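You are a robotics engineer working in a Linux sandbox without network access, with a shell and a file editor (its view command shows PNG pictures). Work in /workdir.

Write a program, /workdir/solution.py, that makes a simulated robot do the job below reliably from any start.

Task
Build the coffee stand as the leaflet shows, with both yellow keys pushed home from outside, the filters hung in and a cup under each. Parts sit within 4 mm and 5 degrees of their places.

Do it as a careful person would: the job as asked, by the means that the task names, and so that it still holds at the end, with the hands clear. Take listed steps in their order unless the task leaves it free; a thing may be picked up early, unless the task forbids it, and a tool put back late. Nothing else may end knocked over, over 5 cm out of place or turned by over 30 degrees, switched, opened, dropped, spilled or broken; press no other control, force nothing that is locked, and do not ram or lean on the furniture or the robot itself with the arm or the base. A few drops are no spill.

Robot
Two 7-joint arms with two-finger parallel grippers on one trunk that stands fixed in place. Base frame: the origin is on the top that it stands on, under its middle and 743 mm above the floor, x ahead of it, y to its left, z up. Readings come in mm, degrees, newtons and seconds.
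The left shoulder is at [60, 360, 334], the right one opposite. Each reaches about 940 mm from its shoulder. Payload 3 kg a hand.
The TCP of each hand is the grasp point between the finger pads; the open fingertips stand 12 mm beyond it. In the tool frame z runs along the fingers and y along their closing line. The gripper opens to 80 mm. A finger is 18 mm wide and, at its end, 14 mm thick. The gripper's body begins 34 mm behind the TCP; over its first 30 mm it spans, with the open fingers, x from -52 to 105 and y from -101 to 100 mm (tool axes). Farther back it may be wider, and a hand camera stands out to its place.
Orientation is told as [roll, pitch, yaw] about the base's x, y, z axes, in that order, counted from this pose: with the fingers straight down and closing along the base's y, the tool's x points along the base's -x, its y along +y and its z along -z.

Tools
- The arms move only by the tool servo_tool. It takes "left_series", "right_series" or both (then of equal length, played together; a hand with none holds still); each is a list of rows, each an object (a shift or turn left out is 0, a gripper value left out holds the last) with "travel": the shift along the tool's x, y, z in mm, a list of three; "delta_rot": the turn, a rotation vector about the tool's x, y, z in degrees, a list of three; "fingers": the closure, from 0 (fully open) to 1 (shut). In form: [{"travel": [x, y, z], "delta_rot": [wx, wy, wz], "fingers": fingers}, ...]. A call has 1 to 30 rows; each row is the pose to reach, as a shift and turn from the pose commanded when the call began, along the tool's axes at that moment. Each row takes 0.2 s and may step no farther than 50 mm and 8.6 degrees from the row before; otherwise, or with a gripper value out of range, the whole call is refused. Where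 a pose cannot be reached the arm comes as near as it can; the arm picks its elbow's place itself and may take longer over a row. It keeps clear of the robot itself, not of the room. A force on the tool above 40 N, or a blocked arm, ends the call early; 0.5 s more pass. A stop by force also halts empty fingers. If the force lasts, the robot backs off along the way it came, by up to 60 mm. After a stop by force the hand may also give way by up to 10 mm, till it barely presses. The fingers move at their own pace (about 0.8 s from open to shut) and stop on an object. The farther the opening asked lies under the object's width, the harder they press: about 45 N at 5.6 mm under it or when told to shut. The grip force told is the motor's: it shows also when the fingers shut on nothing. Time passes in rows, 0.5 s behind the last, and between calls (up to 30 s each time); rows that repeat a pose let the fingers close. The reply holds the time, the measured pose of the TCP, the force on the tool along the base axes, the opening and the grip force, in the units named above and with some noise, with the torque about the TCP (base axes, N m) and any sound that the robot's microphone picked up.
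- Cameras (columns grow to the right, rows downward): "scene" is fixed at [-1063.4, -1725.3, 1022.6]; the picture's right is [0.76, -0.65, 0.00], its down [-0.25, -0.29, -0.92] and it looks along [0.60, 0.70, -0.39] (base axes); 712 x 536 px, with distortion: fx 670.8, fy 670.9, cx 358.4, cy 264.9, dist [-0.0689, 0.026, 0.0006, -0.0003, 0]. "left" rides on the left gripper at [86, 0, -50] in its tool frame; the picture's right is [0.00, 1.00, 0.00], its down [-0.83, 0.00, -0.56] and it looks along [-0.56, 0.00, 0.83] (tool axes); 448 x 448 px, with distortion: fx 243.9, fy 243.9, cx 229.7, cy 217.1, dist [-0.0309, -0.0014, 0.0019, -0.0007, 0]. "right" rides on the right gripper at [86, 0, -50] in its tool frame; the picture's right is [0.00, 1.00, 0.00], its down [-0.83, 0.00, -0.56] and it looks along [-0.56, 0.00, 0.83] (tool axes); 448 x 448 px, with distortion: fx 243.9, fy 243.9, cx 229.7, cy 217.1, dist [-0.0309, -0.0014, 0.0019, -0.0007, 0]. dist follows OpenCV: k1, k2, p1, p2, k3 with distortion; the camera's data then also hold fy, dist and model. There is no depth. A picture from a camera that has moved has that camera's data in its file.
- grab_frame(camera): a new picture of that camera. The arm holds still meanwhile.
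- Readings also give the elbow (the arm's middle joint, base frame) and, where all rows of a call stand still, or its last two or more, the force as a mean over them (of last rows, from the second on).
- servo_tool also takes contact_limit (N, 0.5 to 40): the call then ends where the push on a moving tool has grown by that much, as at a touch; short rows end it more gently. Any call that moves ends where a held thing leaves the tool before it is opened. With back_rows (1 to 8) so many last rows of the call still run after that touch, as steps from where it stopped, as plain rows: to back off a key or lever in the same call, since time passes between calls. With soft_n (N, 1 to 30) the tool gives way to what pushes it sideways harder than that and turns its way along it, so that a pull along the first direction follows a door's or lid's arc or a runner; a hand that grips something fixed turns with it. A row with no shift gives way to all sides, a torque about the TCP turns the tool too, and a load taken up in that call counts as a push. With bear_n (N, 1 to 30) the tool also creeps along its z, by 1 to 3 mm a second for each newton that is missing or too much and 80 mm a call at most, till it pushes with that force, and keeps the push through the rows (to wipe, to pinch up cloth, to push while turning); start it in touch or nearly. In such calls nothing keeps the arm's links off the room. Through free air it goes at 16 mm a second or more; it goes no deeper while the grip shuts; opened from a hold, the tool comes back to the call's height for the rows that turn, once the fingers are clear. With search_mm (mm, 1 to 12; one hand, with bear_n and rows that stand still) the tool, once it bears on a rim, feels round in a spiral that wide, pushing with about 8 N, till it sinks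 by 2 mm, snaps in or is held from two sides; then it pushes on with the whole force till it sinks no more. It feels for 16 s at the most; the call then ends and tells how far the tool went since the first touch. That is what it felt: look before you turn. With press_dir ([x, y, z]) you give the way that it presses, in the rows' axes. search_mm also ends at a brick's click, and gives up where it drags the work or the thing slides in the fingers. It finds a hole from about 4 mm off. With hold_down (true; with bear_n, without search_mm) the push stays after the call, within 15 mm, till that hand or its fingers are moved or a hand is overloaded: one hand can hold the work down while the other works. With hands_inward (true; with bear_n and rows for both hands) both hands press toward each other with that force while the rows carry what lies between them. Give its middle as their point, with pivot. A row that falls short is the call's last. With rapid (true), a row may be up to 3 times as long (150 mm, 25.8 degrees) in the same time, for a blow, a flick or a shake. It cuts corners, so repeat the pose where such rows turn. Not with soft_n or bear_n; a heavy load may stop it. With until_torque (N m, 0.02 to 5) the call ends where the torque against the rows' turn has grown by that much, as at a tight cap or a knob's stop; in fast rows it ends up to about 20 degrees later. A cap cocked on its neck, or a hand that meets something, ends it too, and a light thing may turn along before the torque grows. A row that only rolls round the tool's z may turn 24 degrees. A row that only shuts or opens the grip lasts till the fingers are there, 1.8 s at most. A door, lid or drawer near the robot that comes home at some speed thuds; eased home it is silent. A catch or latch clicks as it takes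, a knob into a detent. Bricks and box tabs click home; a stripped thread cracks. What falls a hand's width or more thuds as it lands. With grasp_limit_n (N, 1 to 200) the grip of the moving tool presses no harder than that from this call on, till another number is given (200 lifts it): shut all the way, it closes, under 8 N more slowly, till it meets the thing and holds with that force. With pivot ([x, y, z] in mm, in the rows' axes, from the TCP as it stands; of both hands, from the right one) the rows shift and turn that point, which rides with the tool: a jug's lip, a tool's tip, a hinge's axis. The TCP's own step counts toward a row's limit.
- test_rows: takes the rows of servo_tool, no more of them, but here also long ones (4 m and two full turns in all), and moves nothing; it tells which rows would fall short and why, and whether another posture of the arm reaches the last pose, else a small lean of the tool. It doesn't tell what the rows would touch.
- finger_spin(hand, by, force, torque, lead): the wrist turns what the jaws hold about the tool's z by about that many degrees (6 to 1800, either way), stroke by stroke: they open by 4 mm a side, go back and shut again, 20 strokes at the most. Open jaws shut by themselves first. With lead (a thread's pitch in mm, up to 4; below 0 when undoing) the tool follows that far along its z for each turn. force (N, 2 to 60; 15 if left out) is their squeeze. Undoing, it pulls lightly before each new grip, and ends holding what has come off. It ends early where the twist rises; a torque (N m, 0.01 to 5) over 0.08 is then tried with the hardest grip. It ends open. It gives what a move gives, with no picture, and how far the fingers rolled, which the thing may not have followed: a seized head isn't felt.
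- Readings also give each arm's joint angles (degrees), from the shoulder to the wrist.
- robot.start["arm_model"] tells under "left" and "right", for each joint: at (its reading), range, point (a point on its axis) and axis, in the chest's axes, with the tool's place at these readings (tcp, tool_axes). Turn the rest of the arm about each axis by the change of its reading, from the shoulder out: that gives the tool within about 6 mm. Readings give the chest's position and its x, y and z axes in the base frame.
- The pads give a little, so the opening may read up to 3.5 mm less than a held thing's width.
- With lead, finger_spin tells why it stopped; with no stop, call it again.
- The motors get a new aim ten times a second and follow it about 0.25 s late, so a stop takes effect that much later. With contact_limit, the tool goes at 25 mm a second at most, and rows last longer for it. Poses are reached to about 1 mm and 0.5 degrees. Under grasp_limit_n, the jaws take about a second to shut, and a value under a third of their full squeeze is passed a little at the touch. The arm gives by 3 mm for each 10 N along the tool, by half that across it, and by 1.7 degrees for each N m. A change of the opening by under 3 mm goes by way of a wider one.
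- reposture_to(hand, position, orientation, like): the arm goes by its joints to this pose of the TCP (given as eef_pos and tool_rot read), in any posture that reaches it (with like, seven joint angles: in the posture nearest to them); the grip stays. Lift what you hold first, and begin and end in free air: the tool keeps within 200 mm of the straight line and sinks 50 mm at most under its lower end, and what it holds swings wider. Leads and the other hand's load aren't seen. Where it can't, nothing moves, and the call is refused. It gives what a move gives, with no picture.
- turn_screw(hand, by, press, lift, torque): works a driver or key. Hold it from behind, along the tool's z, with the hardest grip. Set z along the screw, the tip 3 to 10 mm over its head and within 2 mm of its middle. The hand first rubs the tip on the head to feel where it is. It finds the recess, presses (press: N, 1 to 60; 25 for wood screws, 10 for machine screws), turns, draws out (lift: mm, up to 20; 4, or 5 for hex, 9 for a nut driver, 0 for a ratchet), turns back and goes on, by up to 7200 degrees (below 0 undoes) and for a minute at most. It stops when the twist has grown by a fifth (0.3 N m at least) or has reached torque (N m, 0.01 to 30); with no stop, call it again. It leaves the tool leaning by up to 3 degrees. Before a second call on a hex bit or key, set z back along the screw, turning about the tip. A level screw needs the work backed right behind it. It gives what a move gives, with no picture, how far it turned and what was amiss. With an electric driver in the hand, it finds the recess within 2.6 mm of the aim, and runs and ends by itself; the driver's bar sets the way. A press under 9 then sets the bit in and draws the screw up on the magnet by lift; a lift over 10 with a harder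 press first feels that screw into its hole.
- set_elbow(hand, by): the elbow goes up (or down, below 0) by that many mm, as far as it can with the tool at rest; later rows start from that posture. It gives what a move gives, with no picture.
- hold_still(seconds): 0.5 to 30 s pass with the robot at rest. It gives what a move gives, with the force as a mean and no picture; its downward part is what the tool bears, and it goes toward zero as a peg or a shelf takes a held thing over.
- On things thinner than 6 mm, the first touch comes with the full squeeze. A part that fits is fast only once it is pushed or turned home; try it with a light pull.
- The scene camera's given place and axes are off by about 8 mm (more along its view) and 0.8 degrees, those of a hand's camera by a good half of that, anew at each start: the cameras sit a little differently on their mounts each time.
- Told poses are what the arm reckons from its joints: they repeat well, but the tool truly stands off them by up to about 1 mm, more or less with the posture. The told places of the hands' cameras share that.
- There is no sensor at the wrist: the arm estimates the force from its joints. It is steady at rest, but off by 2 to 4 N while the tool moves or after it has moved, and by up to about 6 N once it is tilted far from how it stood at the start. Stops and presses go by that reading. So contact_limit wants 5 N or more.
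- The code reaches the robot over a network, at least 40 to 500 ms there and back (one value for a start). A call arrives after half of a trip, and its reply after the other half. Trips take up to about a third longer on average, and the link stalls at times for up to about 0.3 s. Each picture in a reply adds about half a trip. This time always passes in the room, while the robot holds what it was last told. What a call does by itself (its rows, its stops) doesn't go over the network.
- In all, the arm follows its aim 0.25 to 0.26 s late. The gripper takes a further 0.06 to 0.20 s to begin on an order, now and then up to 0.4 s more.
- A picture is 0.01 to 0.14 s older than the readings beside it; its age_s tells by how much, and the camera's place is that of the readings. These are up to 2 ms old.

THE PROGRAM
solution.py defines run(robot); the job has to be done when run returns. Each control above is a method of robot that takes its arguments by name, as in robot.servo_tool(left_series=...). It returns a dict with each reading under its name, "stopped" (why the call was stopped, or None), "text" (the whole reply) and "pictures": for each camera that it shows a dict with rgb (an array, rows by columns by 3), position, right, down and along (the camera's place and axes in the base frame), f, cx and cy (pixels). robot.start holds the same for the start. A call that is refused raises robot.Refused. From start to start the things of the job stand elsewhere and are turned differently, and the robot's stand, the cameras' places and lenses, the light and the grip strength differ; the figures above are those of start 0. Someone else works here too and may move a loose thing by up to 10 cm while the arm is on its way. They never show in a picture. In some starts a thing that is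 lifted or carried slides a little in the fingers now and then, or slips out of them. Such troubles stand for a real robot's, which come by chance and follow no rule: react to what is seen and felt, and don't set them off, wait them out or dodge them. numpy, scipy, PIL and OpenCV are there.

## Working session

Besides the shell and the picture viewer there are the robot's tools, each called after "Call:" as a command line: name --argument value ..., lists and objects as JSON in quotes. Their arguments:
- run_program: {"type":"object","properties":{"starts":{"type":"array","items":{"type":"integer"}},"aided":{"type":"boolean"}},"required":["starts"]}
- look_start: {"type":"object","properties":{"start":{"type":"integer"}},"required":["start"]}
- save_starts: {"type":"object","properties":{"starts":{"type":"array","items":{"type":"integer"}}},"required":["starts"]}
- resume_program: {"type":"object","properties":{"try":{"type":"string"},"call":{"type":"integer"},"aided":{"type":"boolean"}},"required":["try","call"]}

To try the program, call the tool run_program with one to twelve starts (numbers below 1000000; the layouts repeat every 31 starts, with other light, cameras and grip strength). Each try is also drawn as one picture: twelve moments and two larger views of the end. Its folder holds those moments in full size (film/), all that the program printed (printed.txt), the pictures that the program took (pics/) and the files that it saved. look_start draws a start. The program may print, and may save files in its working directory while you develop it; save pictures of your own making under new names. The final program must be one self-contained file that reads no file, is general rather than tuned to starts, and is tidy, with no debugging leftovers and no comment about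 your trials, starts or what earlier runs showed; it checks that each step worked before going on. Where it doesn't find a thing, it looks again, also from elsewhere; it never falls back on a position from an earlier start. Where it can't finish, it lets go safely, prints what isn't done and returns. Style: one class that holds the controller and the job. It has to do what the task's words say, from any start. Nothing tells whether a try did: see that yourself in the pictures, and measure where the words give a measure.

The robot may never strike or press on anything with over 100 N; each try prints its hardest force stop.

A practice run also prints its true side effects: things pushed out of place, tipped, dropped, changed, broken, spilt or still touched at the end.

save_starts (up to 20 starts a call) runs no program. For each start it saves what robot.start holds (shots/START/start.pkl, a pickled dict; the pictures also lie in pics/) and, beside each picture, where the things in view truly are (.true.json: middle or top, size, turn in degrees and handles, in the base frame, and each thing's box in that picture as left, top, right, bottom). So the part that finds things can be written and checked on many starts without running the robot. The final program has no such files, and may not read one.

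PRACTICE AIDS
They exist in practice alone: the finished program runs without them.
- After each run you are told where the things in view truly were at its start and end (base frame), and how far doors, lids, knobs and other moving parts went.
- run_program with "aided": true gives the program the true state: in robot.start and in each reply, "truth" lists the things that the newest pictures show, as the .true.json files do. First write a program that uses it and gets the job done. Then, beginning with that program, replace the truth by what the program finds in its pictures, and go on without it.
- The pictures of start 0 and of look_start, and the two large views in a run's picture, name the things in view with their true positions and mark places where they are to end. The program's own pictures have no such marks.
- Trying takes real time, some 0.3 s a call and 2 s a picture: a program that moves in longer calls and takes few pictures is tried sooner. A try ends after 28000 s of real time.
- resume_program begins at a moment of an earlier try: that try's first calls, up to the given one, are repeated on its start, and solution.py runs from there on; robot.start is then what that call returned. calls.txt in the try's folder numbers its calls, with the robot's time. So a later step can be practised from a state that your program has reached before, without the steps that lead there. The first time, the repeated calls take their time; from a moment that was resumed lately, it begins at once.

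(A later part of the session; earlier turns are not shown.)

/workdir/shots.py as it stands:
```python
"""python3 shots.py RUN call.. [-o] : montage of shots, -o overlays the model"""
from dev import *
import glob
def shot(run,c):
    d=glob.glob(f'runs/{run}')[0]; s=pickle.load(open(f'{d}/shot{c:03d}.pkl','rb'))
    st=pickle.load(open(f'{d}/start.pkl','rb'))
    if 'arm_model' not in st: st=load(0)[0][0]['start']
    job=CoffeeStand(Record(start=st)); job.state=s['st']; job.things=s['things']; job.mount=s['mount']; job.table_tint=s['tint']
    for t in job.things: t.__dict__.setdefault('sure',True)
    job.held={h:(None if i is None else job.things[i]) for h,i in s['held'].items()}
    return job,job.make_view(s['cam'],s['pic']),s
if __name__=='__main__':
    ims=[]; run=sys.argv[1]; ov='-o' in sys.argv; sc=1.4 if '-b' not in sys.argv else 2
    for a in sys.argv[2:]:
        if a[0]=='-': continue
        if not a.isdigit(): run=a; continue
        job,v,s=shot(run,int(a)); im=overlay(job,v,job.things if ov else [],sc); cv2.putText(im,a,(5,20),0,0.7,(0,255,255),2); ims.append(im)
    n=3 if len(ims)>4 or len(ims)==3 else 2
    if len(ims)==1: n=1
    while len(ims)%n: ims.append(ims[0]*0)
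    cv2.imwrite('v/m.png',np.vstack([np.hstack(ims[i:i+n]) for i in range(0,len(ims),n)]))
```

```bash
cd /workdir && cat src/60_plan*
```

```text
    # ------------------------------------------------------------------- planning a move

    def hand_room(self, tools, opening, things, floor=0):
        """The room that the hand has at each pose; a coarse look first spares most of the work."""
        balls = hand_balls(opening)
        rooms = self.room(self.spread(tools, balls[::9]), things, 36, floor)
        close = np.flatnonzero((rooms > 0) & (rooms < 35))
        if len(close):
            rooms[close] = self.room(self.spread(np.array(tools)[close], balls), things, 15, floor)
        return np.minimum(rooms, 15)

    def stroke_room(self, tools, ways, opening, things, floor=0, shares=(0, 0.15, 0.35, 0.65, 1)):
        """The hand's least room on the straight ways that lead to the poses from the given offsets."""
        tools, rooms = np.array(tools), np.full(len(tools), 15.0)
        for share in shares:
            alive = np.flatnonzero(rooms > 0)
            if len(alive):
                poses = tools[alive]
                poses[:, :3, 3] += share * np.broadcast_to(ways, (len(tools), 3))[alive]
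                rooms[alive] = np.minimum(rooms[alive], self.hand_room(poses, opening, things, floor))
        return rooms

    @staticmethod
    def sweep_room(points, way, things):
        """The least gap between the things and points that are moved along a way of offsets."""
        steps = resample([(0, 0, 0), *way], 8)[0]
        return distance_to(things, (points + steps[:, None]).reshape(-1, 3), 12).min()

    def way_out(self, thing, others, movable):
        """The way on which a thing comes free, and the things that would be lifted with it."""
        points, up = points_of(thing), np.array([0, 0, HOVER])
        if thing.kind == 'key' and thing.pose[2, 3] > SHOULDER_Z:
            return [-36 * thing.pose[:3, 0], -36 * thing.pose[:3, 0] + up / 2], []
        if thing.kind != 'filter':
            return [up / 9, up], [t for t in movable if self.sweep_room(points, [up], [t]) < (3 if t.kind == 'filter' else -1)]
        asides = [up / 9] + [carry(turn('z', yaw), step) for step in ((20, 0, 25), (45, 0, 4)) for yaw in range(0, 360, 30)]
        ways = [[aside, aside * [1, 1, 0] + 1.2 * up] for aside in asides]
        rooms = [min(self.sweep_room(points[::2], way, others), 1.5) - 0.03 * np.hypot(*way[0][:2]) for way in ways]
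        return ways[np.argmax(rooms)], []

    def open_grasps(self, thing, grasps, others, movable, way):
        """The grasps that the hand can come in to, each with a cost and the things that are in its way."""
        found = []
        near = [t for t in others if distance_to([t], points_of(thing)[::5], 260).min() < 260]
        for opening, group in itertools.groupby(sorted(grasps, key=lambda g: g.opening), lambda g: g.opening):
            group = list(group)
            tools = np.array([thing.pose @ g.pose for g in group])
            costs = np.where(self.stroke_room(tools, -HOVER * tools[:, :3, 2], opening, [thing]) > 0.4, 0, np.inf)
            blockers = [[] for _ in group]
            for other in near:
                alive = np.flatnonzero(costs < np.inf)
                if not len(alive):
                    break
                rooms = self.stroke_room(tools[alive], -HOVER * tools[alive, :3, 2], opening, [other], -99)
                for offset in way:
                    shares = np.linspace(0, 1, int(np.linalg.norm(offset) / 30) + 2)[1:]
                    rooms = np.minimum(rooms, self.stroke_room(tools[alive], offset, opening, [other], -99, shares))
                blocked = rooms < (4 if other.kind == 'filter' else 1)
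                costs[alive] += np.where(blocked, toll(other) if other in movable else np.inf, 1.5 * ramp(rooms, 12, 1))
                for i in alive[blocked]:
                    blockers[i].append(other)
            found += [Record(grasp=g, cost=g.cost + c, blockers=b) for g, c, b in zip(group, costs, blockers) if c < np.inf]
        return sorted(found, key=lambda option: option.cost)

    def stroke(self, hand, postures, costs, tools, things):
        """The first posture from which the arm follows a row of tool poses with ease, at its first pose."""
        low, high = self.arms[hand].limits
        for angles in postures[costs < np.inf]:
            found, reached = self.solve(hand, np.array(tools), np.tile(angles, (len(tools), 1)), pull=0, rounds=12)
            if (reached.all() and np.abs(found - angles).max() < 0.9 and np.minimum(found - low, high - found).min() > 0.1
                    and self.arm_room(hand, found, things, PARKED).min() > 6):
                return found[0]
        return None

    def pickups(self, thing, grasps, others, movable, way, effort=FAIR):
        """The ways in which either arm can come to a thing and take it along a way, the best first."""
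        grasps = [g for g in grasps if (thing.pose @ g.pose)[2, 2] < (-0.55 if effort < THOROUGH else 0)]
        options = self.open_grasps(thing, grasps, others, movable, way)
        spare = self.chance.permutation(np.arange(15, len(options)))[:effort]
        options = options[:15] + [options[i] for i in spare]
        found = []
        for hand in HANDS if options else ():
            tools = [thing.pose @ option.grasp.pose for option in options]
            for option, tool, postures, costs in zip(options, tools, *self.postures(hand, tools)):
                if costs[0] < np.inf:
                    stay = [t for t in others if t not in option.blockers]
                    row = [tool @ shift(z=-HOVER), tool, *(moved(tool, w) for w in way)]
                    found.append(Record(thing=thing, hand=hand, grasp=option.grasp, blockers=option.blockers, way=way,
                                        cost=option.cost + costs[0] + self.doubt(hand, thing, option.grasp),
                                        taking=functools.cache(functools.partial(self.stroke, hand, postures, costs, row, stay))))
        return sorted(found, key=lambda pickup: pickup.cost)

    def doubt(self, hand, thing, chosen):
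        """A cost for ways that are like those that went wrong before."""
        return sum(0.4 + 1.5 * (gap(chosen.pose, frame)[1] < 20)
                   for other, kind, frame in self.failures if (other, kind) == (hand, thing.kind))

    def liftings(self, thing, others, movable=(), effort=FAIR):
        """The pickups that bring a thing clear of all around it."""
        way, burdens = self.way_out(thing, others, movable)
        found = self.pickups(thing, GRASPS[thing.kind](thing.pose[2, :3]), [t for t in others if t not in burdens],
                             movable, way, effort)
        for pickup in found:
            pickup.blockers = burdens + pickup.blockers
            pickup.cost += sum(map(toll, burdens))
        return found

    def moves(self, pickups, goals, others):
        """Yields the ways to set a thing down at one of the goals after one of the pickups, the best first."""
        pairs = [(pickup.cost + goal.cost + 0.5 * (1 + tool[2, 2]), pickup, goal, tool)
                 for goal in goals for pickup in pickups
                 if (tool := goal.pose @ pickup.grasp.pose)[2, 2] < 0.3 and (pickup.grasp.seats or goal.place is None)]
        pairs = (pair for pair in sorted(pairs, key=lambda pair: pair[0]) if pair[1].taking() is not None
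                 and self.hand_room([pair[3]], pair[1].grasp.opening, others)[0] > 0.5)
        for _ in range(12):
            batch, options = list(itertools.islice(pairs, 50)), []
            for hand in HANDS:
                own = [pair for pair in batch if pair[1].hand == hand]
                options += zip(own, *self.postures(hand, [pair[3] for pair in own])) if own else []
            for (cost, pickup, goal, tool), postures, costs in sorted(options, key=lambda o: o[0][0] + o[2][0]):
                ways = [*goal.way, -HOVER * tool[:3, 2]]
                if costs[0] == np.inf or self.stroke_room([tool] * len(ways), ways, pickup.grasp.opening, others).min() < 0.5:
                    continue
                setting = self.stroke(pickup.hand, postures, costs, [moved(tool, w) for w in ways] + [tool], others)
                if setting is not None:
                    yield Record(**{**vars(pickup), 'cost': cost + costs[0]}, goal=goal, setting=setting)

    def all(self, kind):
        return [thing for thing in self.things if thing.kind == kind]

    def stand(self):
        """The base's pose, turned so that its y axis points to the front, where the handles go."""
        base = self.all('base')[0].pose if self.site is None else self.site
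        return base if base[:3, 1] @ self.front > 0 else base @ turn('z', 180)

    def seats(self, kind, side, turns=None):
        """Where a thing of a kind may sit in the stand, on one side of its middle."""
        up, out = np.array([0, 0, 1.0]), side * self.stand()[:3, 0]
        if kind == 'upright':
            places = [shift(side * MORTISE_X, 0, BASE_TOP - TENON) @ turn('yz', -90, yaw) for yaw in (0, 180)]
            way = [70 * up, (TENON + 12) * up]
        elif kind == 'board':
            places, way = [shift(z=SHOULDER_Z) @ turn('z', yaw) for yaw in (0, 180)], [85 * up, 50 * up]
        elif kind == 'key':
            places = [turn('z', 90 - 90 * side) @ shift(MORTISE_X + 7, 0, BOARD_TOP) @ turn('z', 180)]
            way = [42 * out + 50 * up, 42 * out + 3 * up]
        else:
            places = [shift(side * SEAT_X, 0, SEAT_Z if kind == 'cup' else BOARD_TOP) @ turn('z', 90 + yaw)
                      for yaw in turns or [0]]
            way = [70 * up, 15 * up] if kind == 'cup' else [125 * up, 60 * up]
        return [spot(self.stand() @ place, way, place=place, side=side, final=not turns) for place in places]

    def free_seats(self, thing, turns=None):
        """The seats that no other thing of its kind fills; those next to one that is still loose cost more."""
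        fellows = [other for other in self.all(thing.kind) if other is not thing]
        taken = [other.seat.side for other in fellows if other.seat]
        seats = [seat for side in sides_of(thing.kind) if side not in taken for seat in self.seats(thing.kind, side, turns)]
        for seat in seats if thing.kind == 'upright' else ():
            seat.cost += 2 * ramp(distance_to(list(filter(self.loose, fellows)), seat.pose[None, :3, 3], 300)[0], 300, 100)
        return seats

    def homes(self):
        """The goals for the rack when it goes back: its own place, or very near it."""
        home = self.all('rack')[0].pose if self.rack_home is None else self.rack_home
        others = [t for t in self.things if t.kind != 'rack' and not self.loose(t)]
        offsets = [(0, 0, 0)] + [carry(turn('z', way), (far, 0, 0)) for far in (16, 34) for way in range(0, 360, 60)]
        homes = [spot(moved(home, offset) @ turn('z', yaw), LOWERING, np.linalg.norm(offset) / 10 + abs(yaw) / 8, final=True)
                 for offset in offsets for yaw in (0, -14, 14)]
        return [goal for goal in homes if distance_to(others, points_of(part('rack', goal.pose)), 5).min() > 3]

    def built(self, kinds):
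        """The stand's parts of these kinds, as they will sit."""
        return [part(kind, self.stand() if kind == 'base' else self.seats(kind, side)[0].pose)
                for kind in kinds for side in sides_of(kind)]

    @staticmethod
    def loose(thing):
        return thing.kind in ASIDE and thing.seat is None

    def chart_table(self, views):
        """Notes which points lie well within the table's top; returns nooks where a thing may lie unnoticed."""
        xs, ys = (np.arange(low - 100, high + 100, 20) for low, high in TABLE)
        points = lattice(xs, ys, [0])
        bare, seen = np.zeros(len(points)), np.zeros(len(points))
        for view in views:
            shown = self.in_sight(view, points, self.things)
            bare[shown] += self.sample(self.colour(view, 'plain'), self.project(view, points[shown]))
            seen += shown
        nearest, robot = distance_to(self.found(), points, 300), distance_to(self.all('trunk'), points, 90)
        top = (((bare > 0.7 * seen) | (nearest < 60) | (robot < 90)) & (nearest < 300)).reshape(len(xs), -1).astype(np.uint8)
        if not len(self.top):
            self.top = points[cv2.erode(top, np.ones((7, 7)), borderValue=0).ravel() > 0, :2]
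        within = cv2.erode(cv2.morphologyEx(top, cv2.MORPH_CLOSE, np.ones((7, 7))), np.ones((5, 5)), borderValue=0)
        doubt = np.exp(-bare / 2) * (nearest > 4) * (robot > 10) * (points[:, 0] > 40)
        doubt, nooks = cv2.GaussianBlur(within * doubt.reshape(top.shape), (0, 0), 1.5).ravel(), []
        for _ in range(4):
            nooks.append(points[np.argmax(doubt)] + 20 * UP)
            doubt[np.linalg.norm(points - nooks[-1], axis=1) < 180] = 0
        return nooks

    def rests(self, thing, clear_of=(), count=45):
        """Places on the table, as goals, where a thing is in nobody's way and easy to take up again."""
        kind, others = thing.kind, self.besides(thing)
        reserved = self.built(STEPS[:1]) + ([part('rack', self.rack_home)] if self.rack_home is not None and kind != 'rack' else [])
        if self.site is not None:
            reserved.append(part('base', blend(self.all('base')[0].pose, self.site, 0.5)))
        places = self.top[self.chance.integers(len(self.top), size=2500)] + self.chance.uniform(-8, 8, (2500, 2))
        lyings = self.chance.choice(ways_to_lay(thing), len(places))
        yaws = self.chance.uniform(0, 360, len(places))
        if kind in ('rack', 'board'):       # as a rule, a small shift makes room enough
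            places[::3] = self.chance.normal(self.middle(thing)[:2], 120, places[::3].shape)
            yaws[::3] = self.chance.normal(heading(thing.pose), 20, yaws[::3].shape)
        frames = np.array([shift(*place) @ turn('z', yaw) for place, yaw in zip(places, yaws)])
        points = np.concatenate([self.spread([frame @ lying.after], load_points(kind)[::len(load_points(kind)) // 40])
                                 for frame, lying in zip(frames, lyings)])[..., :3]
        cells = np.round((points[..., :2] - self.top[0]) / 20) @ [1000, 1]
        gaps, spare, apart = (distance_to(things, points.reshape(-1, 3), 190).reshape(len(frames), -1).min(1)
                              for things in (others, reserved, clear_of))
        fits = (np.isin(cells, np.round((self.top - self.top[0]) / 20) @ [1000, 1]).all(1)
                & (gaps > (45 if kind == 'filter' else 22)) & (spare > 45) & (apart > min(105 + 40 * thing.shifts, 185)))
        reach = np.linalg.norm(places[:, None] - [arm.points[0, :2] for arm in self.arms.values()], axis=2)
        costs = (ramp(gaps, 110, 20) + ramp(spare, 130, 45) + np.array([lying.cost for lying in lyings])
                 + np.linalg.norm(places - self.middle(thing)[:2], axis=1) / (200 if kind == 'rack' else 700))
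        merit = costs + 2 * ramp(reach.min(1), 330, 200) + ramp(reach.max(1), 700, 900) * (kind != 'rack')
        best = [i for i in np.argsort(merit + self.chance.uniform(0, 0.7, len(costs))) if fits[i]][:count]
        return [spot(frames[i] @ lyings[i].pose, LOWERING, costs[i], after=frames[i] @ lyings[i].after) for i in best]

    def later_world(self, thing):
        """The other things as they will be when a thing's turn has come."""
        earlier = STEPS[:(*STEPS, 'rack').index(thing.kind)]
        return [t for t in self.besides(thing) if t.kind not in earlier] + self.built(earlier)

    def onward(self, thing, rest):
        """What it will cost to bring a thing from a rest to its place, when its turn has come."""
        others = self.later_world(thing)
        pickups = self.liftings(part(thing.kind, rest.after), others, effort=BRIEF)
        seats = self.homes() if thing.kind == 'rack' else [s for s in self.free_seats(thing) if rest.side in (None, s.side)]
        move = next(self.moves(pickups, seats, others), None)
        if move is None and thing.kind == 'filter' and rest.place is None:
            move = next(self.moves(pickups, self.free_seats(thing, ASKEW), others), None)
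            return move.cost + DETOUR if move else np.inf
        return move.cost if move else np.inf

    def detour(self, thing, pickups, rests):
        """The best move to one of the rests, counting the way on from there."""
        best, tried = None, []
        for move in self.moves(pickups, rests, self.besides(thing)):
            if move.goal not in tried:
                tried.append(move.goal)
                onward = self.onward(thing, move.goal)
                move.cost += DETOUR + min(onward, 15)
                best = move if best is None or move.cost < best.cost else best
                if len(tried) > 14 or (len(tried) > 2 and best.cost < move.cost - min(onward, 15) + 7):
                    break
        return best

    def best_move(self, thing, pickups, goals, keep):
        """The cheapest move to one of the goals, straight or by way of a rest; with no goals, to a rest."""
        move = next(self.moves(pickups, goals, self.besides(thing)), None)
        if move is None and goals and thing.kind == 'filter' and thing.seat is None:
            move = self.detour(thing, pickups, self.free_seats(thing, ASKEW))
        if move is None or (move.cost > pickups[0].cost + 6 and thing.kind != 'filter'):
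            roundabout = self.detour(thing, pickups, self.rests(thing, keep))
            move = min(filter(None, (move, roundabout)), key=lambda m: m.cost, default=None)
        return move

    def next_move(self, thing, goals=(), keep=()):
        """The next move toward bringing a thing to one of the goals, or else out of the way of `keep`."""
        others = self.besides(thing)
        movable = [t for t in others if self.loose(t) and t not in keep]
        for effort in (FAIR, THOROUGH):
            pickups = self.liftings(thing, others, movable, effort)
            while move := pickups and self.best_move(thing, pickups, goals, keep):
                if not move.blockers:
                    return move
                blocker = min(move.blockers, key=lambda t: t.kind != 'filter')
                if first := self.next_move(blocker, (), [*keep, thing]):
                    return Record(**{**vars(first), 'cost': move.cost})
                movable.remove(blocker)
                pickups = [pickup for pickup in pickups if blocker not in pickup.blockers]
        return None

    def choose_site(self):
        """A pose for the base at which both its ends are in easy reach; None if it may stay."""
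        base = self.all('base')[0]
        fixed = [t for t in self.besides(base) if not self.loose(t)]
        shoulders = np.array([arm.points[0, :2] for arm in self.arms.values()])
        square = np.clip(-heading(base.pose) % 180 - 90, -24, 24)
        options = []
        for x, y, spin in lattice(np.arange(-120, 260, 12), np.arange(-180, 260, 12), (0, square / 2, square)):
            site = moved(base.pose, (x, y, 0)) @ turn('z', spin)
            reach = np.linalg.norm(carry(site, [(s * 186, 0, 0) for s in SIDES])[:, None, :2] - shoulders, axis=2)
            cramp = 12 * ramp(reach.min(), 305, 250) + 6 * ramp(reach.max(), 780, 900) + abs(square - spin) / 20
            options.append((cramp + np.hypot(x, y) / 150 + bool(x or y or spin), site))
        best, least = None, np.inf
        for cost, site in sorted(options, key=lambda option: option[0])[:400]:
            if cost < least:
                cost += 12 * ramp(distance_to(fixed, carry(site, BASE_RIM), 200).min(), 125, 45)
                cost += sum(ASIDE.get(t.kind, np.inf) for t in self.swept(site)) / 2
                best, least = (site, cost) if cost < least else (best, least)
        return best if best is not None and max(gap(best, base.pose)) > 1 else None

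    def swept(self, site):
        """The things that the base would hit on its way to a site."""
        base = self.all('base')[0]
        shares = np.linspace(0, 1, int(max(gap(base.pose, site)) / 10) + 2)
        points = np.vstack([carry(blend(base.pose, site, share), BASE_RIM) for share in shares])
        return [t for t in self.besides(base)
                if distance_to([t], points, 12).min() < min(distance_to([t], points[:len(BASE_RIM)], 12).min() - 1, 8)]

    def hemmed_in(self, thing):
        """Whether the parts that come before a thing will make it hard to take from where it lies."""
        later = self.later_world(thing)
        stand = [t for t in later if t not in self.things]
        if distance_to(stand, points_of(thing), 150).min() > 140:
            return False
        costs = [next((p.cost for p in self.liftings(thing, things, [t for t in self.things if self.loose(t)], BRIEF)
                       if p.grasp.seats and p.taking() is not None), np.inf)
                 for things in (later, [t for t in later if t not in stand])]
        return costs[0] >= costs[1] + 2
```

```bash
cd /workdir && cat src/40_find*
```

```text
    # ------------------------------------------------------------------ finding the things

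    @staticmethod
    def tint(view):
        """Each pixel's redness, blueness and brightness, as logarithms."""
        logs = np.log(cv2.GaussianBlur(view.rgb.astype(np.float32), (0, 0), 1) + 4)
        return np.dstack([logs[..., 0] - logs[..., 1], logs[..., 2] - logs[..., 1], logs[..., 1]])

    def learn_table(self, hand, views):
        """Notes how the table looks to a camera, which tells the camera's colour cast."""
        top = lattice(np.arange(130, 560, 10), np.arange(-650, 400, 10), [0])
        spots = [self.project(view, top) for view in views]
        self.table_tint[hand] = np.median(np.vstack(
            [self.sample(self.tint(v), s[self.in_picture(v, s)]) for v, s in zip(views, spots)]), axis=0)

    def colour(self, view, name):
        """How much each pixel has the named colour, from 0 to 1."""
        if view.colours is None:
            red, blue, light = np.moveaxis(self.tint(view) - self.table_tint[view.hand], 2, 0)
            glare = ramp(view.rgb[..., :2].min(2).astype(np.float32), 215, 245)
            yellow = ramp(-blue + 0.25 * glare, 0.35, 0.5) * ramp(red + 0.15 * glare, -0.1, -0.02)
            wood = ramp(red + 0.6 * blue, 0.06, 0.16)
            view.colours = dict(
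                wood=wood, paint=ramp(red, 0.36, 0.54), yellow=yellow * ramp(light, -0.6, -0.3) * (1 - wood),
                tan=ramp(red - blue, 0.14, 0.26) * (1 - wood) * (1 - yellow),
                white=ramp(blue - red, 0.06, 0.14) * ramp(light, -0.8, -0.4) * ramp(red, -0.3, -0.2),
                green=ramp(-red, 0.18, 0.3) * ramp(-blue, -0.15, -0.05),
                plain=ramp(-np.hypot(red, blue), -0.18, -0.12))
        return view.colours[name]

    def colour_at(self, name, points, views, steepness=4):
        """That colour's share at points of the room, over the views, and how well they are seen."""
        total, weight = np.zeros(len(points)), np.zeros(len(points))
        for view in views:
            spots = self.project(view, points)
            seen = np.flatnonzero(self.in_picture(view, spots))
            steep = unit(self.camera(view)[:3, 3] - points[seen])[:, 2] ** steepness + 0.02
            total[seen] += steep * self.sample(self.colour(view, name), spots[seen])
            weight[seen] += steep
        return total / np.maximum(weight, 1e-6), weight

    def flat_guesses(self, kind, views, area, level=0.0):
        """Poses in an area at which a level thing's outline best matches its colour from above."""
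        looks, body, cell = LOOKS[kind], SHAPES[kind], 3.0
        middle = (body.low + body.high) / 2 * [1, 1, 0]
        radius = int(np.linalg.norm(body.high[:2] - middle[:2]) / cell) + 7
        xs, ys = (np.arange(low - radius * cell, high + radius * cell, cell) for low, high in area)
        share, _ = self.colour_at(looks.colour, lattice(xs, ys, [level + looks.top]), views)
        chart = share.reshape(len(xs), len(ys)).astype(np.float32)
        if looks.colour == 'white':     # the robot is white too
            chart[xs < 135] = 0
        steps = np.arange(-radius, radius + 1) * cell
        depth = shape_distance(body, lattice(steps, steps, [looks.top - 1 - looks.rest]) + middle)
        inside, outside = (depth < 0) & (depth > -looks.band), (depth > 3) & (depth < 3 + looks.band)
        pattern = (inside / inside.sum() - outside / outside.sum()).reshape(len(steps), -1).astype(np.float32)
        scores = np.array([cv2.matchTemplate(chart, cv2.warpAffine(
            pattern, cv2.getRotationMatrix2D((radius, radius), float(yaw), 1), pattern.shape), cv2.TM_CCORR)
            for yaw in looks.yaws])
        best, apart = scores.max(0), max(10, int(min(body.high[:2] - middle[:2]) / cell))
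        for _ in range(12):
            i, j = np.unravel_index(np.argmax(best), best.shape)
            if best[i, j] < 0.12:
                break
            yield (shift(xs[i + radius], ys[j + radius], level + looks.rest)
                   @ turn('z', looks.yaws[np.argmax(scores[:, i, j])]) @ pose(-middle))
            best[max(i - apart, 0):i + apart + 1, max(j - apart, 0):j + apart + 1] = 0

    def spots(self, name, views, area):
        """Places over an area at which several views show a small patch of the named colour."""
        patches, rays = [], []
        for view in views:
            mask = (self.colour(view, name) > 0.5).astype(np.uint8)
            _, labels, stats, centres = cv2.connectedComponentsWithStats(mask)
            small = (stats[:, 4] >= 12) & (stats[:, 4] < 5000) & self.in_picture(view, np.nan_to_num(centres))
            for i in np.flatnonzero(small):
                left, top, width, height, size = stats[i]
                small[i] = mask[max(top - 12, 0):top + height + 12, max(left - 12, 0):left + width + 12].sum() < 2 * size
            patch = small[labels].astype(np.float32)
            patches.append(0.6 * cv2.GaussianBlur(patch, (0, 0), 1.5) + 0.8 * cv2.GaussianBlur(patch, (0, 0), 5))
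            if small.any():
                rays += [(self.camera(view)[:3, 3], ray) for ray in self.rays(view, centres[small]) if ray[2] < -0.3]
        if not rays:
            return []
        heights = np.arange(2, 250, 2.0)
        points = np.vstack([eye + np.outer((heights - eye[2]) / ray[2], ray) for eye, ray in rays])
        support, doubt = np.zeros(len(points)), np.zeros(len(points))
        for view, patch in zip(views, patches):
            pixels = self.project(view, points)
            seen, value = self.in_picture(view, pixels), self.sample(patch, pixels)
            support, doubt = support + seen * value, doubt + seen * (1 - value)
        within = np.all([(points[:, i] > low) & (points[:, i] < high) for i, (low, high) in enumerate(area)], axis=0)
        score = np.where(within & (support > 1.25), support - 0.25 * doubt, -np.inf).reshape(len(rays), -1)
        eyes, ways = np.array(rays).transpose(1, 0, 2)
        across = np.eye(3) - ways[:, :, None] * ways[:, None]
        places = []
        while len(places) < 7 and score.max() > -1:
            ray, step = np.unravel_index(np.argmax(score), score.shape)
            place = points[ray * len(heights) + step]
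            for reach in (12, 6, 4, 4):
                misses = (across @ (eyes - place)[..., None])[..., 0]
                weight = 1 / (1 + (np.linalg.norm(misses, axis=1) / reach) ** 4)
                place = place + np.linalg.solve(np.tensordot(weight, across, 1) + 0.01 * np.eye(3), weight @ misses)
            score[ray], score[np.linalg.norm(misses, axis=1) < 14] = -np.inf, -np.inf
            if all(np.linalg.norm(place - other) > 15 for other in places):
                places.append(place)
        return places

    def colour_rating(self, name, poses, inside, outside, views):
        """How well each pose puts some points on a colour and others off it."""
        poses = np.array(poses)
        points = np.r_[inside, outside] @ poses[:, :3, :3].transpose(0, 2, 1) + poses[:, None, :3, 3]
        share = self.colour_at(name, points.reshape(-1, 3), views, 0)[0].reshape(len(poses), -1)
        return share[:, :len(inside)].mean(1) - share[:, len(inside):].mean(1)

    def edge_rating(self, kind, poses, views):
        """How well each pose puts a shape's edges near edges in the views."""
        ratings = np.zeros(len(poses))
        for view, (i, placed) in itertools.product(views, enumerate(poses)):
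            seen_at = inverse(self.camera(view)) @ placed
            points, directions = (each[::8] for each in outline(SHAPES[kind], inverse(seen_at)[:3, 3]))
            local = carry(seen_at, points)
            seen = self.in_picture(view, self.pixels(view, local))
            if seen.any():
                error, strength, _ = self.match_edges(view, local[seen], directions[seen] @ seen_at[:3, :3].T, 3)
                ratings[i] += (strength * np.exp(-(error / 2) ** 2) - 0.25).sum()
        return ratings

    def clue(self, kind, view):
        """Two pictures: where a view shows a kind's colour, and which of its pixels can tell."""
        telling = self.in_picture(view, lattice(*map(np.arange, view.rgb.shape[:2]))[:, ::-1]).reshape(view.rgb.shape[:2])
        telling = telling.astype(np.uint8)
        for thing in (t for t in self.things if t.kind in ALIKE[kind]):
            local = carry(inverse(self.camera(view)), points_of(thing))
            if (local[:, 2] > 20).any():
                hull = cv2.convexHull(self.pixels(view, local[local[:, 2] > 20]).round().astype(np.int32))
                cv2.fillConvexPoly(telling, hull, 0)
        colour = self.colour(view, LOOKS[kind].mark)
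        return cv2.GaussianBlur(np.dstack([colour * telling, telling]).astype(np.float32), (0, 0), 1.5)

    def stray_guesses(self, kind, views, area):
        """Yields, place by place, the likely poses of a thing that may have fallen anyhow."""
        body, clues, chance = SHAPES[kind], [self.clue(kind, view) for view in views], np.random.default_rng(0)
        size, middle = np.linalg.norm(body.high - body.low), (body.low + body.high) / 2
        inside, outside = colour_probes(kind)

        def share(points, chosen):
            total = sum(self.sample(clues[i], self.project(views[i], points.reshape(-1, 3))) for i in chosen)
            return (total[:, 0] / (total[:, 1] + 0.7)).reshape(points.shape[:-1])

        def rate(poses, chosen):
            points = self.spread(poses @ pose(-middle), np.r_[inside, outside])[..., :3]
            shares = share(points, chosen)
            return (shares[:, :len(inside)].mean(1) - shares[:, len(inside):].mean(1)
                    - 0.3 * ramp(points[:, :len(inside), 2].min(1), -1, -15))

        def varied(poses, spread, lean):
            steps = chance.normal(0, 1, (len(poses), 6)) * spread * np.r_[1, 1, 1, np.array([lean, lean, 1]) * 3 / size]
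            poses = poses.copy()
            poses[:, :3, 3] += steps[:, :3]
            poses[:, :3, :3] = Rotation.from_rotvec(steps[:, 3:]).as_matrix() @ poses[:, :3, :3]
            return poses

        cells = lattice(*[np.arange(low, high, 8) for low, high in area], np.r_[6:110:8, 206:250:8])
        support = share(cells, range(len(views))) - 0.15 * ramp(cells[:, 2], 30, 200)
        cells, support = cells[support > 0.3], support[support > 0.3]
        fellows = distance_to([t for t in self.things if t.kind in (*ALIKE[kind], 'trunk')], cells, 9)
        borne = (fellows > 8) & ((cells[:, 2] < 60) | (distance_to(self.found(), cells, size) < size / 3))
        cells, support = cells[borne], support[borne]
        for _ in range(4):
            if not len(cells):
                return
            place = cells[np.argmax(support)]
            around = np.linalg.norm(cells - place, axis=1) < size / 2
            near = self.best_views(place, views)
            chosen, lean = [i for i, view in enumerate(views) if any(view is v for v in near)], float(size > 200)
            seeds = chance.choice(cells[around], 3000, p=support[around] ** 4 / (support[around] ** 4).sum())
            cells, support = cells[~around], support[~around]
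            spins = Rotation.from_rotvec(np.outer(chance.uniform(0, 7, 3000), UP)).as_matrix()
            spins = spins @ chance.choice([way.pose[:3, :3] for way in LYING[kind]], 3000)
            spins[:int(1500 * lean)] = Rotation.random(3000, chance).as_matrix()[:int(1500 * lean)]
            poses = np.tile(np.eye(4), (3000, 1, 1))
            poses[:, :3, :3], poses[:, :3, 3] = spins, seeds + (spins @ (middle - chance.choice(inside, 3000))[..., None])[..., 0]
            poses = poses[np.argsort(-rate(poses, chosen))[:80]]
            for spread in (10, 7, 5, 3, 2, 1):
                brood = np.concatenate([poses[None], varied(np.tile(poses, (20, 1, 1)), spread * size ** 0.5 / 10, lean).reshape(20, -1, 4, 4)])
                ratings = rate(brood.reshape(-1, 4, 4), chosen).reshape(21, -1)
                poses, ratings = brood[ratings.argmax(0), np.arange(len(poses))], ratings.max(0)
            poses = [p @ pose(-middle) for p in poses[ratings > max(0.75 * ratings.max(), 0.1)]]
            yield near, self.best_guesses(kind, poses, near, 6)

    def best_guesses(self, kind, poses, views, count):
        """Those of the poses whose edges fit the views best, and that differ from each other."""
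        guesses = []
        for i in np.argsort(-self.edge_rating(kind, poses, views)):
            if len(guesses) < count and all(np.any(np.greater(gap(poses[i], other), (20, 15))) for other in guesses):
                guesses.append(poses[i])
        return guesses

    def filter_guesses(self, place, views):
        """Poses of a filter whose grip is at a green spot."""
        inside, outside = lattice(np.arange(-21, 22, 7), [-4.5, 4.5], [-4.5, 4.5]), lattice([-33, 33], [0], [0])
        poses = [pose(place) @ turn('yz', rise, yaw) for rise in range(-80, 81, 16) for yaw in range(0, 180, 12)]
        chance = np.random.default_rng(0)
        for spread in (6, 4, 2, 1, 0):
            ratings = self.colour_rating('green', poses, inside, outside, views)
            grip = poses[np.argmax(ratings)]
            poses = [grip] + [grip @ twist(step) for step in chance.normal(0, spread, (150, 6)) * [1.5, .6, .6, 0, .04, .04]]
        if ratings.max() < 0.3:
            return []
        poses = [grip @ turn('xz', roll, end) @ shift(-np.mean(GRIP_X), 0, -GRIP_Z)
                 for end in (0, 180) for roll in range(0, 360, 10)]
        poses = [p for p in poses if carry(p, np.r_[ring(0, 40, 3), [(0, 0, -85)]])[:, 2].min() > -18
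                 and (p[2, 2] > -0.5 or p[2, 3] < 60)]
        return self.best_guesses('filter', poses, views, 3)

    def best_views(self, point, views, count=5):
        """The views that show a point from nearest and steepest."""
        seeing = [v for v in views if self.in_picture(v, self.project(v, point[None]))[0]]
        offsets = [self.camera(v)[:3, 3] - point for v in seeing]
        return [seeing[i] for i in np.argsort([o @ o / max(o[2], 1) for o in offsets])[:count]]

    def guesses(self, kind, views, area):
        """Yields, for each place where such a thing may lie as usual, the views of it and its likely poses."""
        if kind == 'filter':
            for place in self.spots('green', views, area):
                near = self.best_views(place, views)
                yield near, self.filter_guesses(place, near)
        for guess in self.flat_guesses(kind, views, area) if LOOKS[kind].top else ():
            near, poses = self.best_views(self.middle(part(kind, guess)), views), [guess]
            if kind == 'upright':
                poses.append(guess @ shift(228) @ turn('z', 180))
            elif kind == 'leaflet':
                poses.append(guess @ shift(200) @ turn('z', 180))
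            elif kind == 'cup':
                cup = part(kind, guess)
                self.snap(cup, near, FLAT * (np.arange(6) < 3), 8)
                poses = self.handle_guesses(cup, near)
            yield near, poses

    def handle_guesses(self, cup, views):
        return self.best_guesses('cup', [cup.pose @ turn('z', yaw) for yaw in range(0, 360, 8)], views, 2)

    @staticmethod
    def middle(thing):
        body = SHAPES[thing.kind]
        return carry(thing.pose, (body.low + body.high) / 2)

    def overlaps(self, thing, others, share=0.2):
        """Whether a thing would stand inside one of the others, or is one of them seen again."""
        edges = carry(thing.pose, SHAPES[thing.kind].points[::6])
        edges += 2 * unit(self.middle(thing) - edges) - [0, 0, 1]
        return ((distance_to(others, edges, 5) < -0.5).mean() > share or edges[:, 2].min() < -15
                or any(np.linalg.norm(self.middle(t) - self.middle(thing)) < 18
                       for t in others if t.kind == thing.kind))

    def flattened(self, thing):
        """The nearest pose in which a thing lies flat on the table or on another thing."""
        way = max(LYING[thing.kind], key=lambda way: way.pose[2, :3] @ thing.pose[2, :3])
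        spin = Rotation.align_vectors(UP, thing.pose[:3, :3] @ way.pose[2, :3])[0].as_matrix()
        placed = pose(self.middle(thing), spin) @ pose(-self.middle(thing)) @ thing.pose
        under = np.r_[self.middle(thing)[None], (points_of(thing)[::9] + self.middle(thing)) / 2] * [1, 1, 0]
        levels = [level for level in LEVELS
                  if not level or distance_to(self.besides(thing), under + (level - 1) * UP, 1).min() < 0]
        placed[2, 3] = min(way.pose[2, 3] + np.array(levels), key=lambda z: abs(z - placed[2, 3]))
        return placed

    def locate(self, thing, views, spread=8):
        """Fits a thing to the views. One that can fall is taken to lie flat unless it clearly leans."""
        if thing.kind not in ALIKE:
            return self.refit(thing, views, LOOKS[thing.kind].freedom, spread)
        if thing.kind in ('upright', 'board') and thing.pose[2, 2] < 0:     # both its faces are alike
            thing.pose = thing.pose @ shift(z=14 * (thing.kind == 'board')) @ turn('x', 180)
        flat, leaning = part(thing.kind, self.flattened(thing)), part(thing.kind, thing.pose)
        known, self.things = self.things, self.besides(thing)
        self.refit(flat, views, FLAT, spread)
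        if flat.match < 0.7:
            self.refit(leaning, views, FREE, spread)
            again = part(thing.kind, self.flattened(leaning))
            self.refit(again, views, FLAT, spread / 2)
            flat = max(flat, again, key=merit)
        best = leaning if leaning.match > flat.match + 0.12 and merit(leaning) > merit(flat) else flat
        self.things, thing.pose, thing.match, thing.seen = known, best.pose, best.match, best.seen

    def credible(self, thing, views):
        """Whether a fitted thing matches the views, has its colour, and rests on something."""
        if thing.kind not in ALIKE or thing.match < LOOKS[thing.kind].least:
            return thing.match >= LOOKS[thing.kind].least
        points = points_of(thing)
        air = min(points[:, 2].min(), distance_to(self.besides(thing), points, 9).min())
        return air < 7 and self.has_colour(thing, views)

    def has_colour(self, thing, views):
        points = carry(thing.pose, colour_probes(thing.kind)[0])
        return self.colour_at(LOOKS[thing.kind].mark, points, views, 0)[0].mean() > 0.2

    def detect(self, kind, views, wanted, area=TABLE, fallen=False):
        """Up to so many things of a kind that the views show and that aren't known yet, best first."""
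        found, guesses = [], itertools.islice(self.guesses(kind, views, area), 4 if fallen else None)
        if kind in ALIKE and (fallen or kind == 'key'):
            guesses = itertools.chain(guesses, self.stray_guesses(kind, views, area))
        for near, poses in guesses:
            tries = [part(kind, p) for p in poses]
            tries = [t for t in tries if not self.overlaps(t, self.things + [f for f in found if plain(f)], 0.5)]
            for thing in tries:
                self.locate(thing, near)
            if self.chatty: print('   ', kind, [(self.middle(t).round(), t.pose[2, :3].round(1), round(heading(t.pose)), round(float(t.match), 2), int(t.seen)) for t in tries])  #DEV
            tries = [t for t in tries if self.credible(t, near) and not self.overlaps(t, self.things)]
            ranked, found = sorted(found + sorted(tries, key=merit)[-1:], key=lambda t: -(merit(t) if fallen else t.match)), []
            for thing in ranked:
                found += [] if self.overlaps(thing, found) else [thing]
            if sum(map(plain, found)) >= wanted:
                break
        return found[:wanted]

    def found(self):
        return [thing for thing in self.things if thing.kind in LOOKS]

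    def missing(self, kind):
        return LOOKS[kind].count - sum(thing.kind == kind for thing in self.things)

    def calibrate(self, views):
        """Fits the cameras' mounts to the finger pads and to the largest things."""
        for hand in HANDS:
            own = [view for view in views if view.hand == hand]
            self.find_pads(hand, own)
            self.learn_table(hand, own)
        for kind in ('base', 'board', 'rack'):
            self.things += self.detect(kind, views, 1)
        self.fit(self.found(), views, reaches=(6, 4, 3, 2, 2, 2), calibrate=True)
```

```bash
cd /workdir && cat t28.py t22.py; cat devhook.py 2>/dev/null | head -120; cat build.py; cat lg.sh; ls runs | tail -30
```

```text
"""t28.py kind RUNGLOB : in-hand estimates against the truth"""
from shots import *
import os
kind=sys.argv[1]; E=[]
for d in sorted(sum((glob.glob('runs/'+g) for g in sys.argv[2:]),[])):
    run=os.path.basename(d)
    for f in sorted(glob.glob(d+'/shot*.pkl')):
        c=int(f[-7:-4]); s=pickle.load(open(f,'rb')); h=s['cam']
        if s['held'][h] is None or s['things'][s['held'][h]].kind!=kind: continue
        job,v,s=shot(run,c); t=job.held[h]; job.look=lambda h:v
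        T=[x for x in s['truth'] or [] if KIND[x['name']]==kind]
        if not T: continue
        x=min(T,key=lambda x:np.linalg.norm(my_c(job,t)-x['centre'])); e0=my_c(job,t)-x['centre']
        job.check_hold(h); e=my_c(job,t)-x['centre']; cam=job.camera(v)
        tilt=np.degrees(np.arccos(min(1,abs(t.pose[2,0]) if kind=='upright' else t.pose[2,2])))
        dy=(heading(t.pose)-x['yaw']+{'key':180}.get(kind,0)+90)%180-90 if kind!='upright' else 0
        print(run[2:].replace('start',''),c,h[0],'m%.2f'%t.match,'was',e0.round(1),'now',e.round(1),'cam',(e@cam[:3,:3]).round(1),'tilt %.0f/%d dyaw %.0f'%(tilt,x['tilt'],dy))
        E.append(np.r_[e@cam[:3,:3]])
print(np.median(E,0),np.std(E,0))
from shots import *
import __main__
class U(pickle.Unpickler):
    def find_class(s,m,n): return super().find_class(m,n)
def ck(run,c):
    job=CoffeeStand.__new__(CoffeeStand); vars(job).update(pickle.load(open(f'runs/{run}/ck{c}.pkl','rb'))); return job
if __name__=='__main__':
    job=ck('015_start12',480)
    for t in job.things: t.sure=True
    k=[t for t in job.all('key') if not t.seat][0]; k.pose=shift(342.1,153.8,0)@turn('z',-88)@shift(-7)
    m=job.part_move('key'); print(m.hand,np.degrees(m.taking()),np.degrees(m.setting)); print(np.degrees(job.arms['left'].limits))
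    job.held['left']=k;k.in_hand=inverse(m.grasp.pose)
    w=job.route('left',m.taking(),m.setting,16,25)
    for q in w: print(np.degrees(q),job.forward('left',q)[0][0,:3,3],job.arm_room('left',q[None],job.besides(k)))
# ---- dev only
import sys, time, pickle, os, traceback, json, warnings
np.set_printoptions(precision=1, suppress=True, linewidth=200)
class Dev(CoffeeStand):
    def __init__(self, robot):
        self.logf = open('log.txt', 'w'); self.t0 = time.time(); self.ncall = 0; self.truth = robot.start.get('truth')
        if robot.start.get('t', 1) > 0.01:
            d, c = [l.split() for l in open('/workdir/resume.txt') if l.split()[0].split('start')[1].split('_')[0] == str(start_no())][-1]
            vars(self).update(pickle.load(open('/workdir/runs/%s/ck%s.pkl' % (d, c), 'rb')))
            self.robot = robot; self.resumed = True; self.state = dict(self.state, **robot.start)
        else:
            self.resumed = False
            super().__init__(robot)
    def checkpoint(self):
        d = {k: v for k, v in vars(self).items() if k not in ('robot', 'logf', 't0', 'resumed')}
        d['state'] = {k: v for k, v in self.state.items() if k != 'pictures'}
        pickle.dump(d, open('ck%d.pkl' % self.ncall, 'wb')); self.log('CHECKPOINT', self.ncall)
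    def log(self, *a):
        print('[%d %.0fs r%.0f]' % (self.ncall, self.state['t'], time.time() - self.t0), *[round(float(x), 2) if isinstance(x, float) else x for x in a], file=self.logf, flush=True)
    def note(self, *a):
        self.log(*a)
        if a[0] in ('set', 'seek', 'sits') and self.truth:
            key = dict(filter='cloth', board='board', base='base').get(a[1], a[1])
            self.log('    truth', [(t['centre'], t['yaw'], t.get('tilt')) for t in self.truth if key in t['name']], [(t['centre'], t['yaw']) for t in self.truth if 'base' in t['name']], 'mine', [(self.middle(t).round(1).tolist(), round(heading(t.pose))) for t in self.all(a[1])])
    def act(self, control, **k):
        self.ncall += 1
        h = k.get('hand') or ('left' if 'left_series' in k else 'right')
        try:
            r = super().act(control, **k)
        except self.robot.Refused as e:
            self.log(' ', control, h, 'REFUSED', e); raise
        s = self.state
        extra = ' '.join('%s=%s' % (a[:6], b) for a, b in k.items() if a not in ('hand', 'left_series', 'right_series', 'position', 'orientation', 'like', 'press_dir'))
        if control == 'reposture_to': extra = 'dq=%.0f' % np.abs(np.array(k['like']) - s[h + '_joint angles']).max()
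        snd = [l for l in s['text'].splitlines() if 'sound' in l.lower() or 'heard' in l.lower() or 'micro' in l.lower()]
        self.log(' ', control[:5], h[0], extra, np.array(s[h + '_eef_pos']), 'F', np.array(s[h + '_contact_force']), 'op', s[h + '_opening'], ('TOUCH' if 'as much as was asked' in (r or '') else (r or '')[:110]), *snd)
        odd = [l for l in s['text'].splitlines() if not l.startswith(('t:', 'left', 'right', 'chest', 'stopped', 'stops so'))]
        if odd: self.log('     TEXT', ' | '.join(odd)[:400])
        return r
    def look(self, hand):
        self.ncall += 1
        r = self.robot.grab_frame(camera=hand); self.truth = r.get('truth')
        shot = dict(cam=hand, pic=r['pictures'][hand], st={k: v for k, v in self.state.items() if k != 'pictures'}, truth=r.get('truth'), call=self.ncall,
                    things=[Record(**vars(t)) for t in self.things], mount=dict(self.mount), tint=dict(self.table_tint), held={h: next((i for i, t in enumerate(self.things) if t is self.held[h]), None) for h in HANDS})
        pickle.dump(shot, open('shot%03d.pkl' % self.ncall, 'wb'))
        self.log('  look', hand[0])
        return self.make_view(hand, r['pictures'][hand])
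    def load_world(self, n):
        self.things, self.mount, self.table_tint, self.top = pickle.load(open('/workdir/sv/full%d.pkl' % n, 'rb'))
        self.things = [part(t.kind, t.pose) for t in self.things]
def start_no():
    return int(os.getcwd().split('start')[-1].split('_')[0])
def run(robot):
    job = Dev(robot)
    pickle.dump({k: v for k, v in robot.start.items() if k != 'pictures'}, open('start.pkl', 'wb'))
    try:
        main(job)
    except (Exception, SystemExit):
        job.log(traceback.format_exc()); print(traceback.format_exc()[-400:])
def main(job):
    job.build()
import glob,sys,re
def source(dev=True,skip=()):
    t=''.join(open(f).read() for f in sorted(glob.glob('/workdir/src/*.py')) if not any(s in f for s in skip))
    if not dev: t=''.join(l for l in t.splitlines(True) if not l.rstrip().endswith('#DEV'))
    return t
if __name__=='__main__':
    mode=sys.argv[1] if len(sys.argv)>1 else 'dev'
    t=source(mode!='final')
    if mode!='final':
        t+='\n\n'+open('/workdir/devhook.py').read()
        if mode!='dev': t+='\n\n'+open(mode).read()
    compile(t,'solution.py','exec'); open('/workdir/solution.py','w').write(t)
# bash lg.sh RUN [from to] : digest of a log; with from/to all lines of those calls
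f=runs/$1/log.txt
if [ -n "$2" ]; then grep -v "TEXT stops so" $f | awk -v a=$2 -v b=$3 '{n=substr($1,2)+0} n>=a&&n<=b' | sed 's/ r[0-9]*\]/]/; s/stopped in row.*TOUCH.*/TOUCH/' | cut -c1-${4:-170}
else grep -E "MOVE|SETBACK|seek|!!|replan|look around|Error|stock" $f | sed 's/ r[0-9]*\]/]/' | cut -c1-130; fi
008_start21
008_start22
008_start23
009_start24
009_start25
009_start26
009_start27
009_start28
009_start29
009_start30
010_start1
010_start28
011_start1
011_start2
011_start25
011_start28
012_start1
012_start12
012_start23
013_start1
014_start2
014_start23
015_start1
015_start12
015_start17
015_start7
016_start1
016_start17
016_start21
016_start7
```

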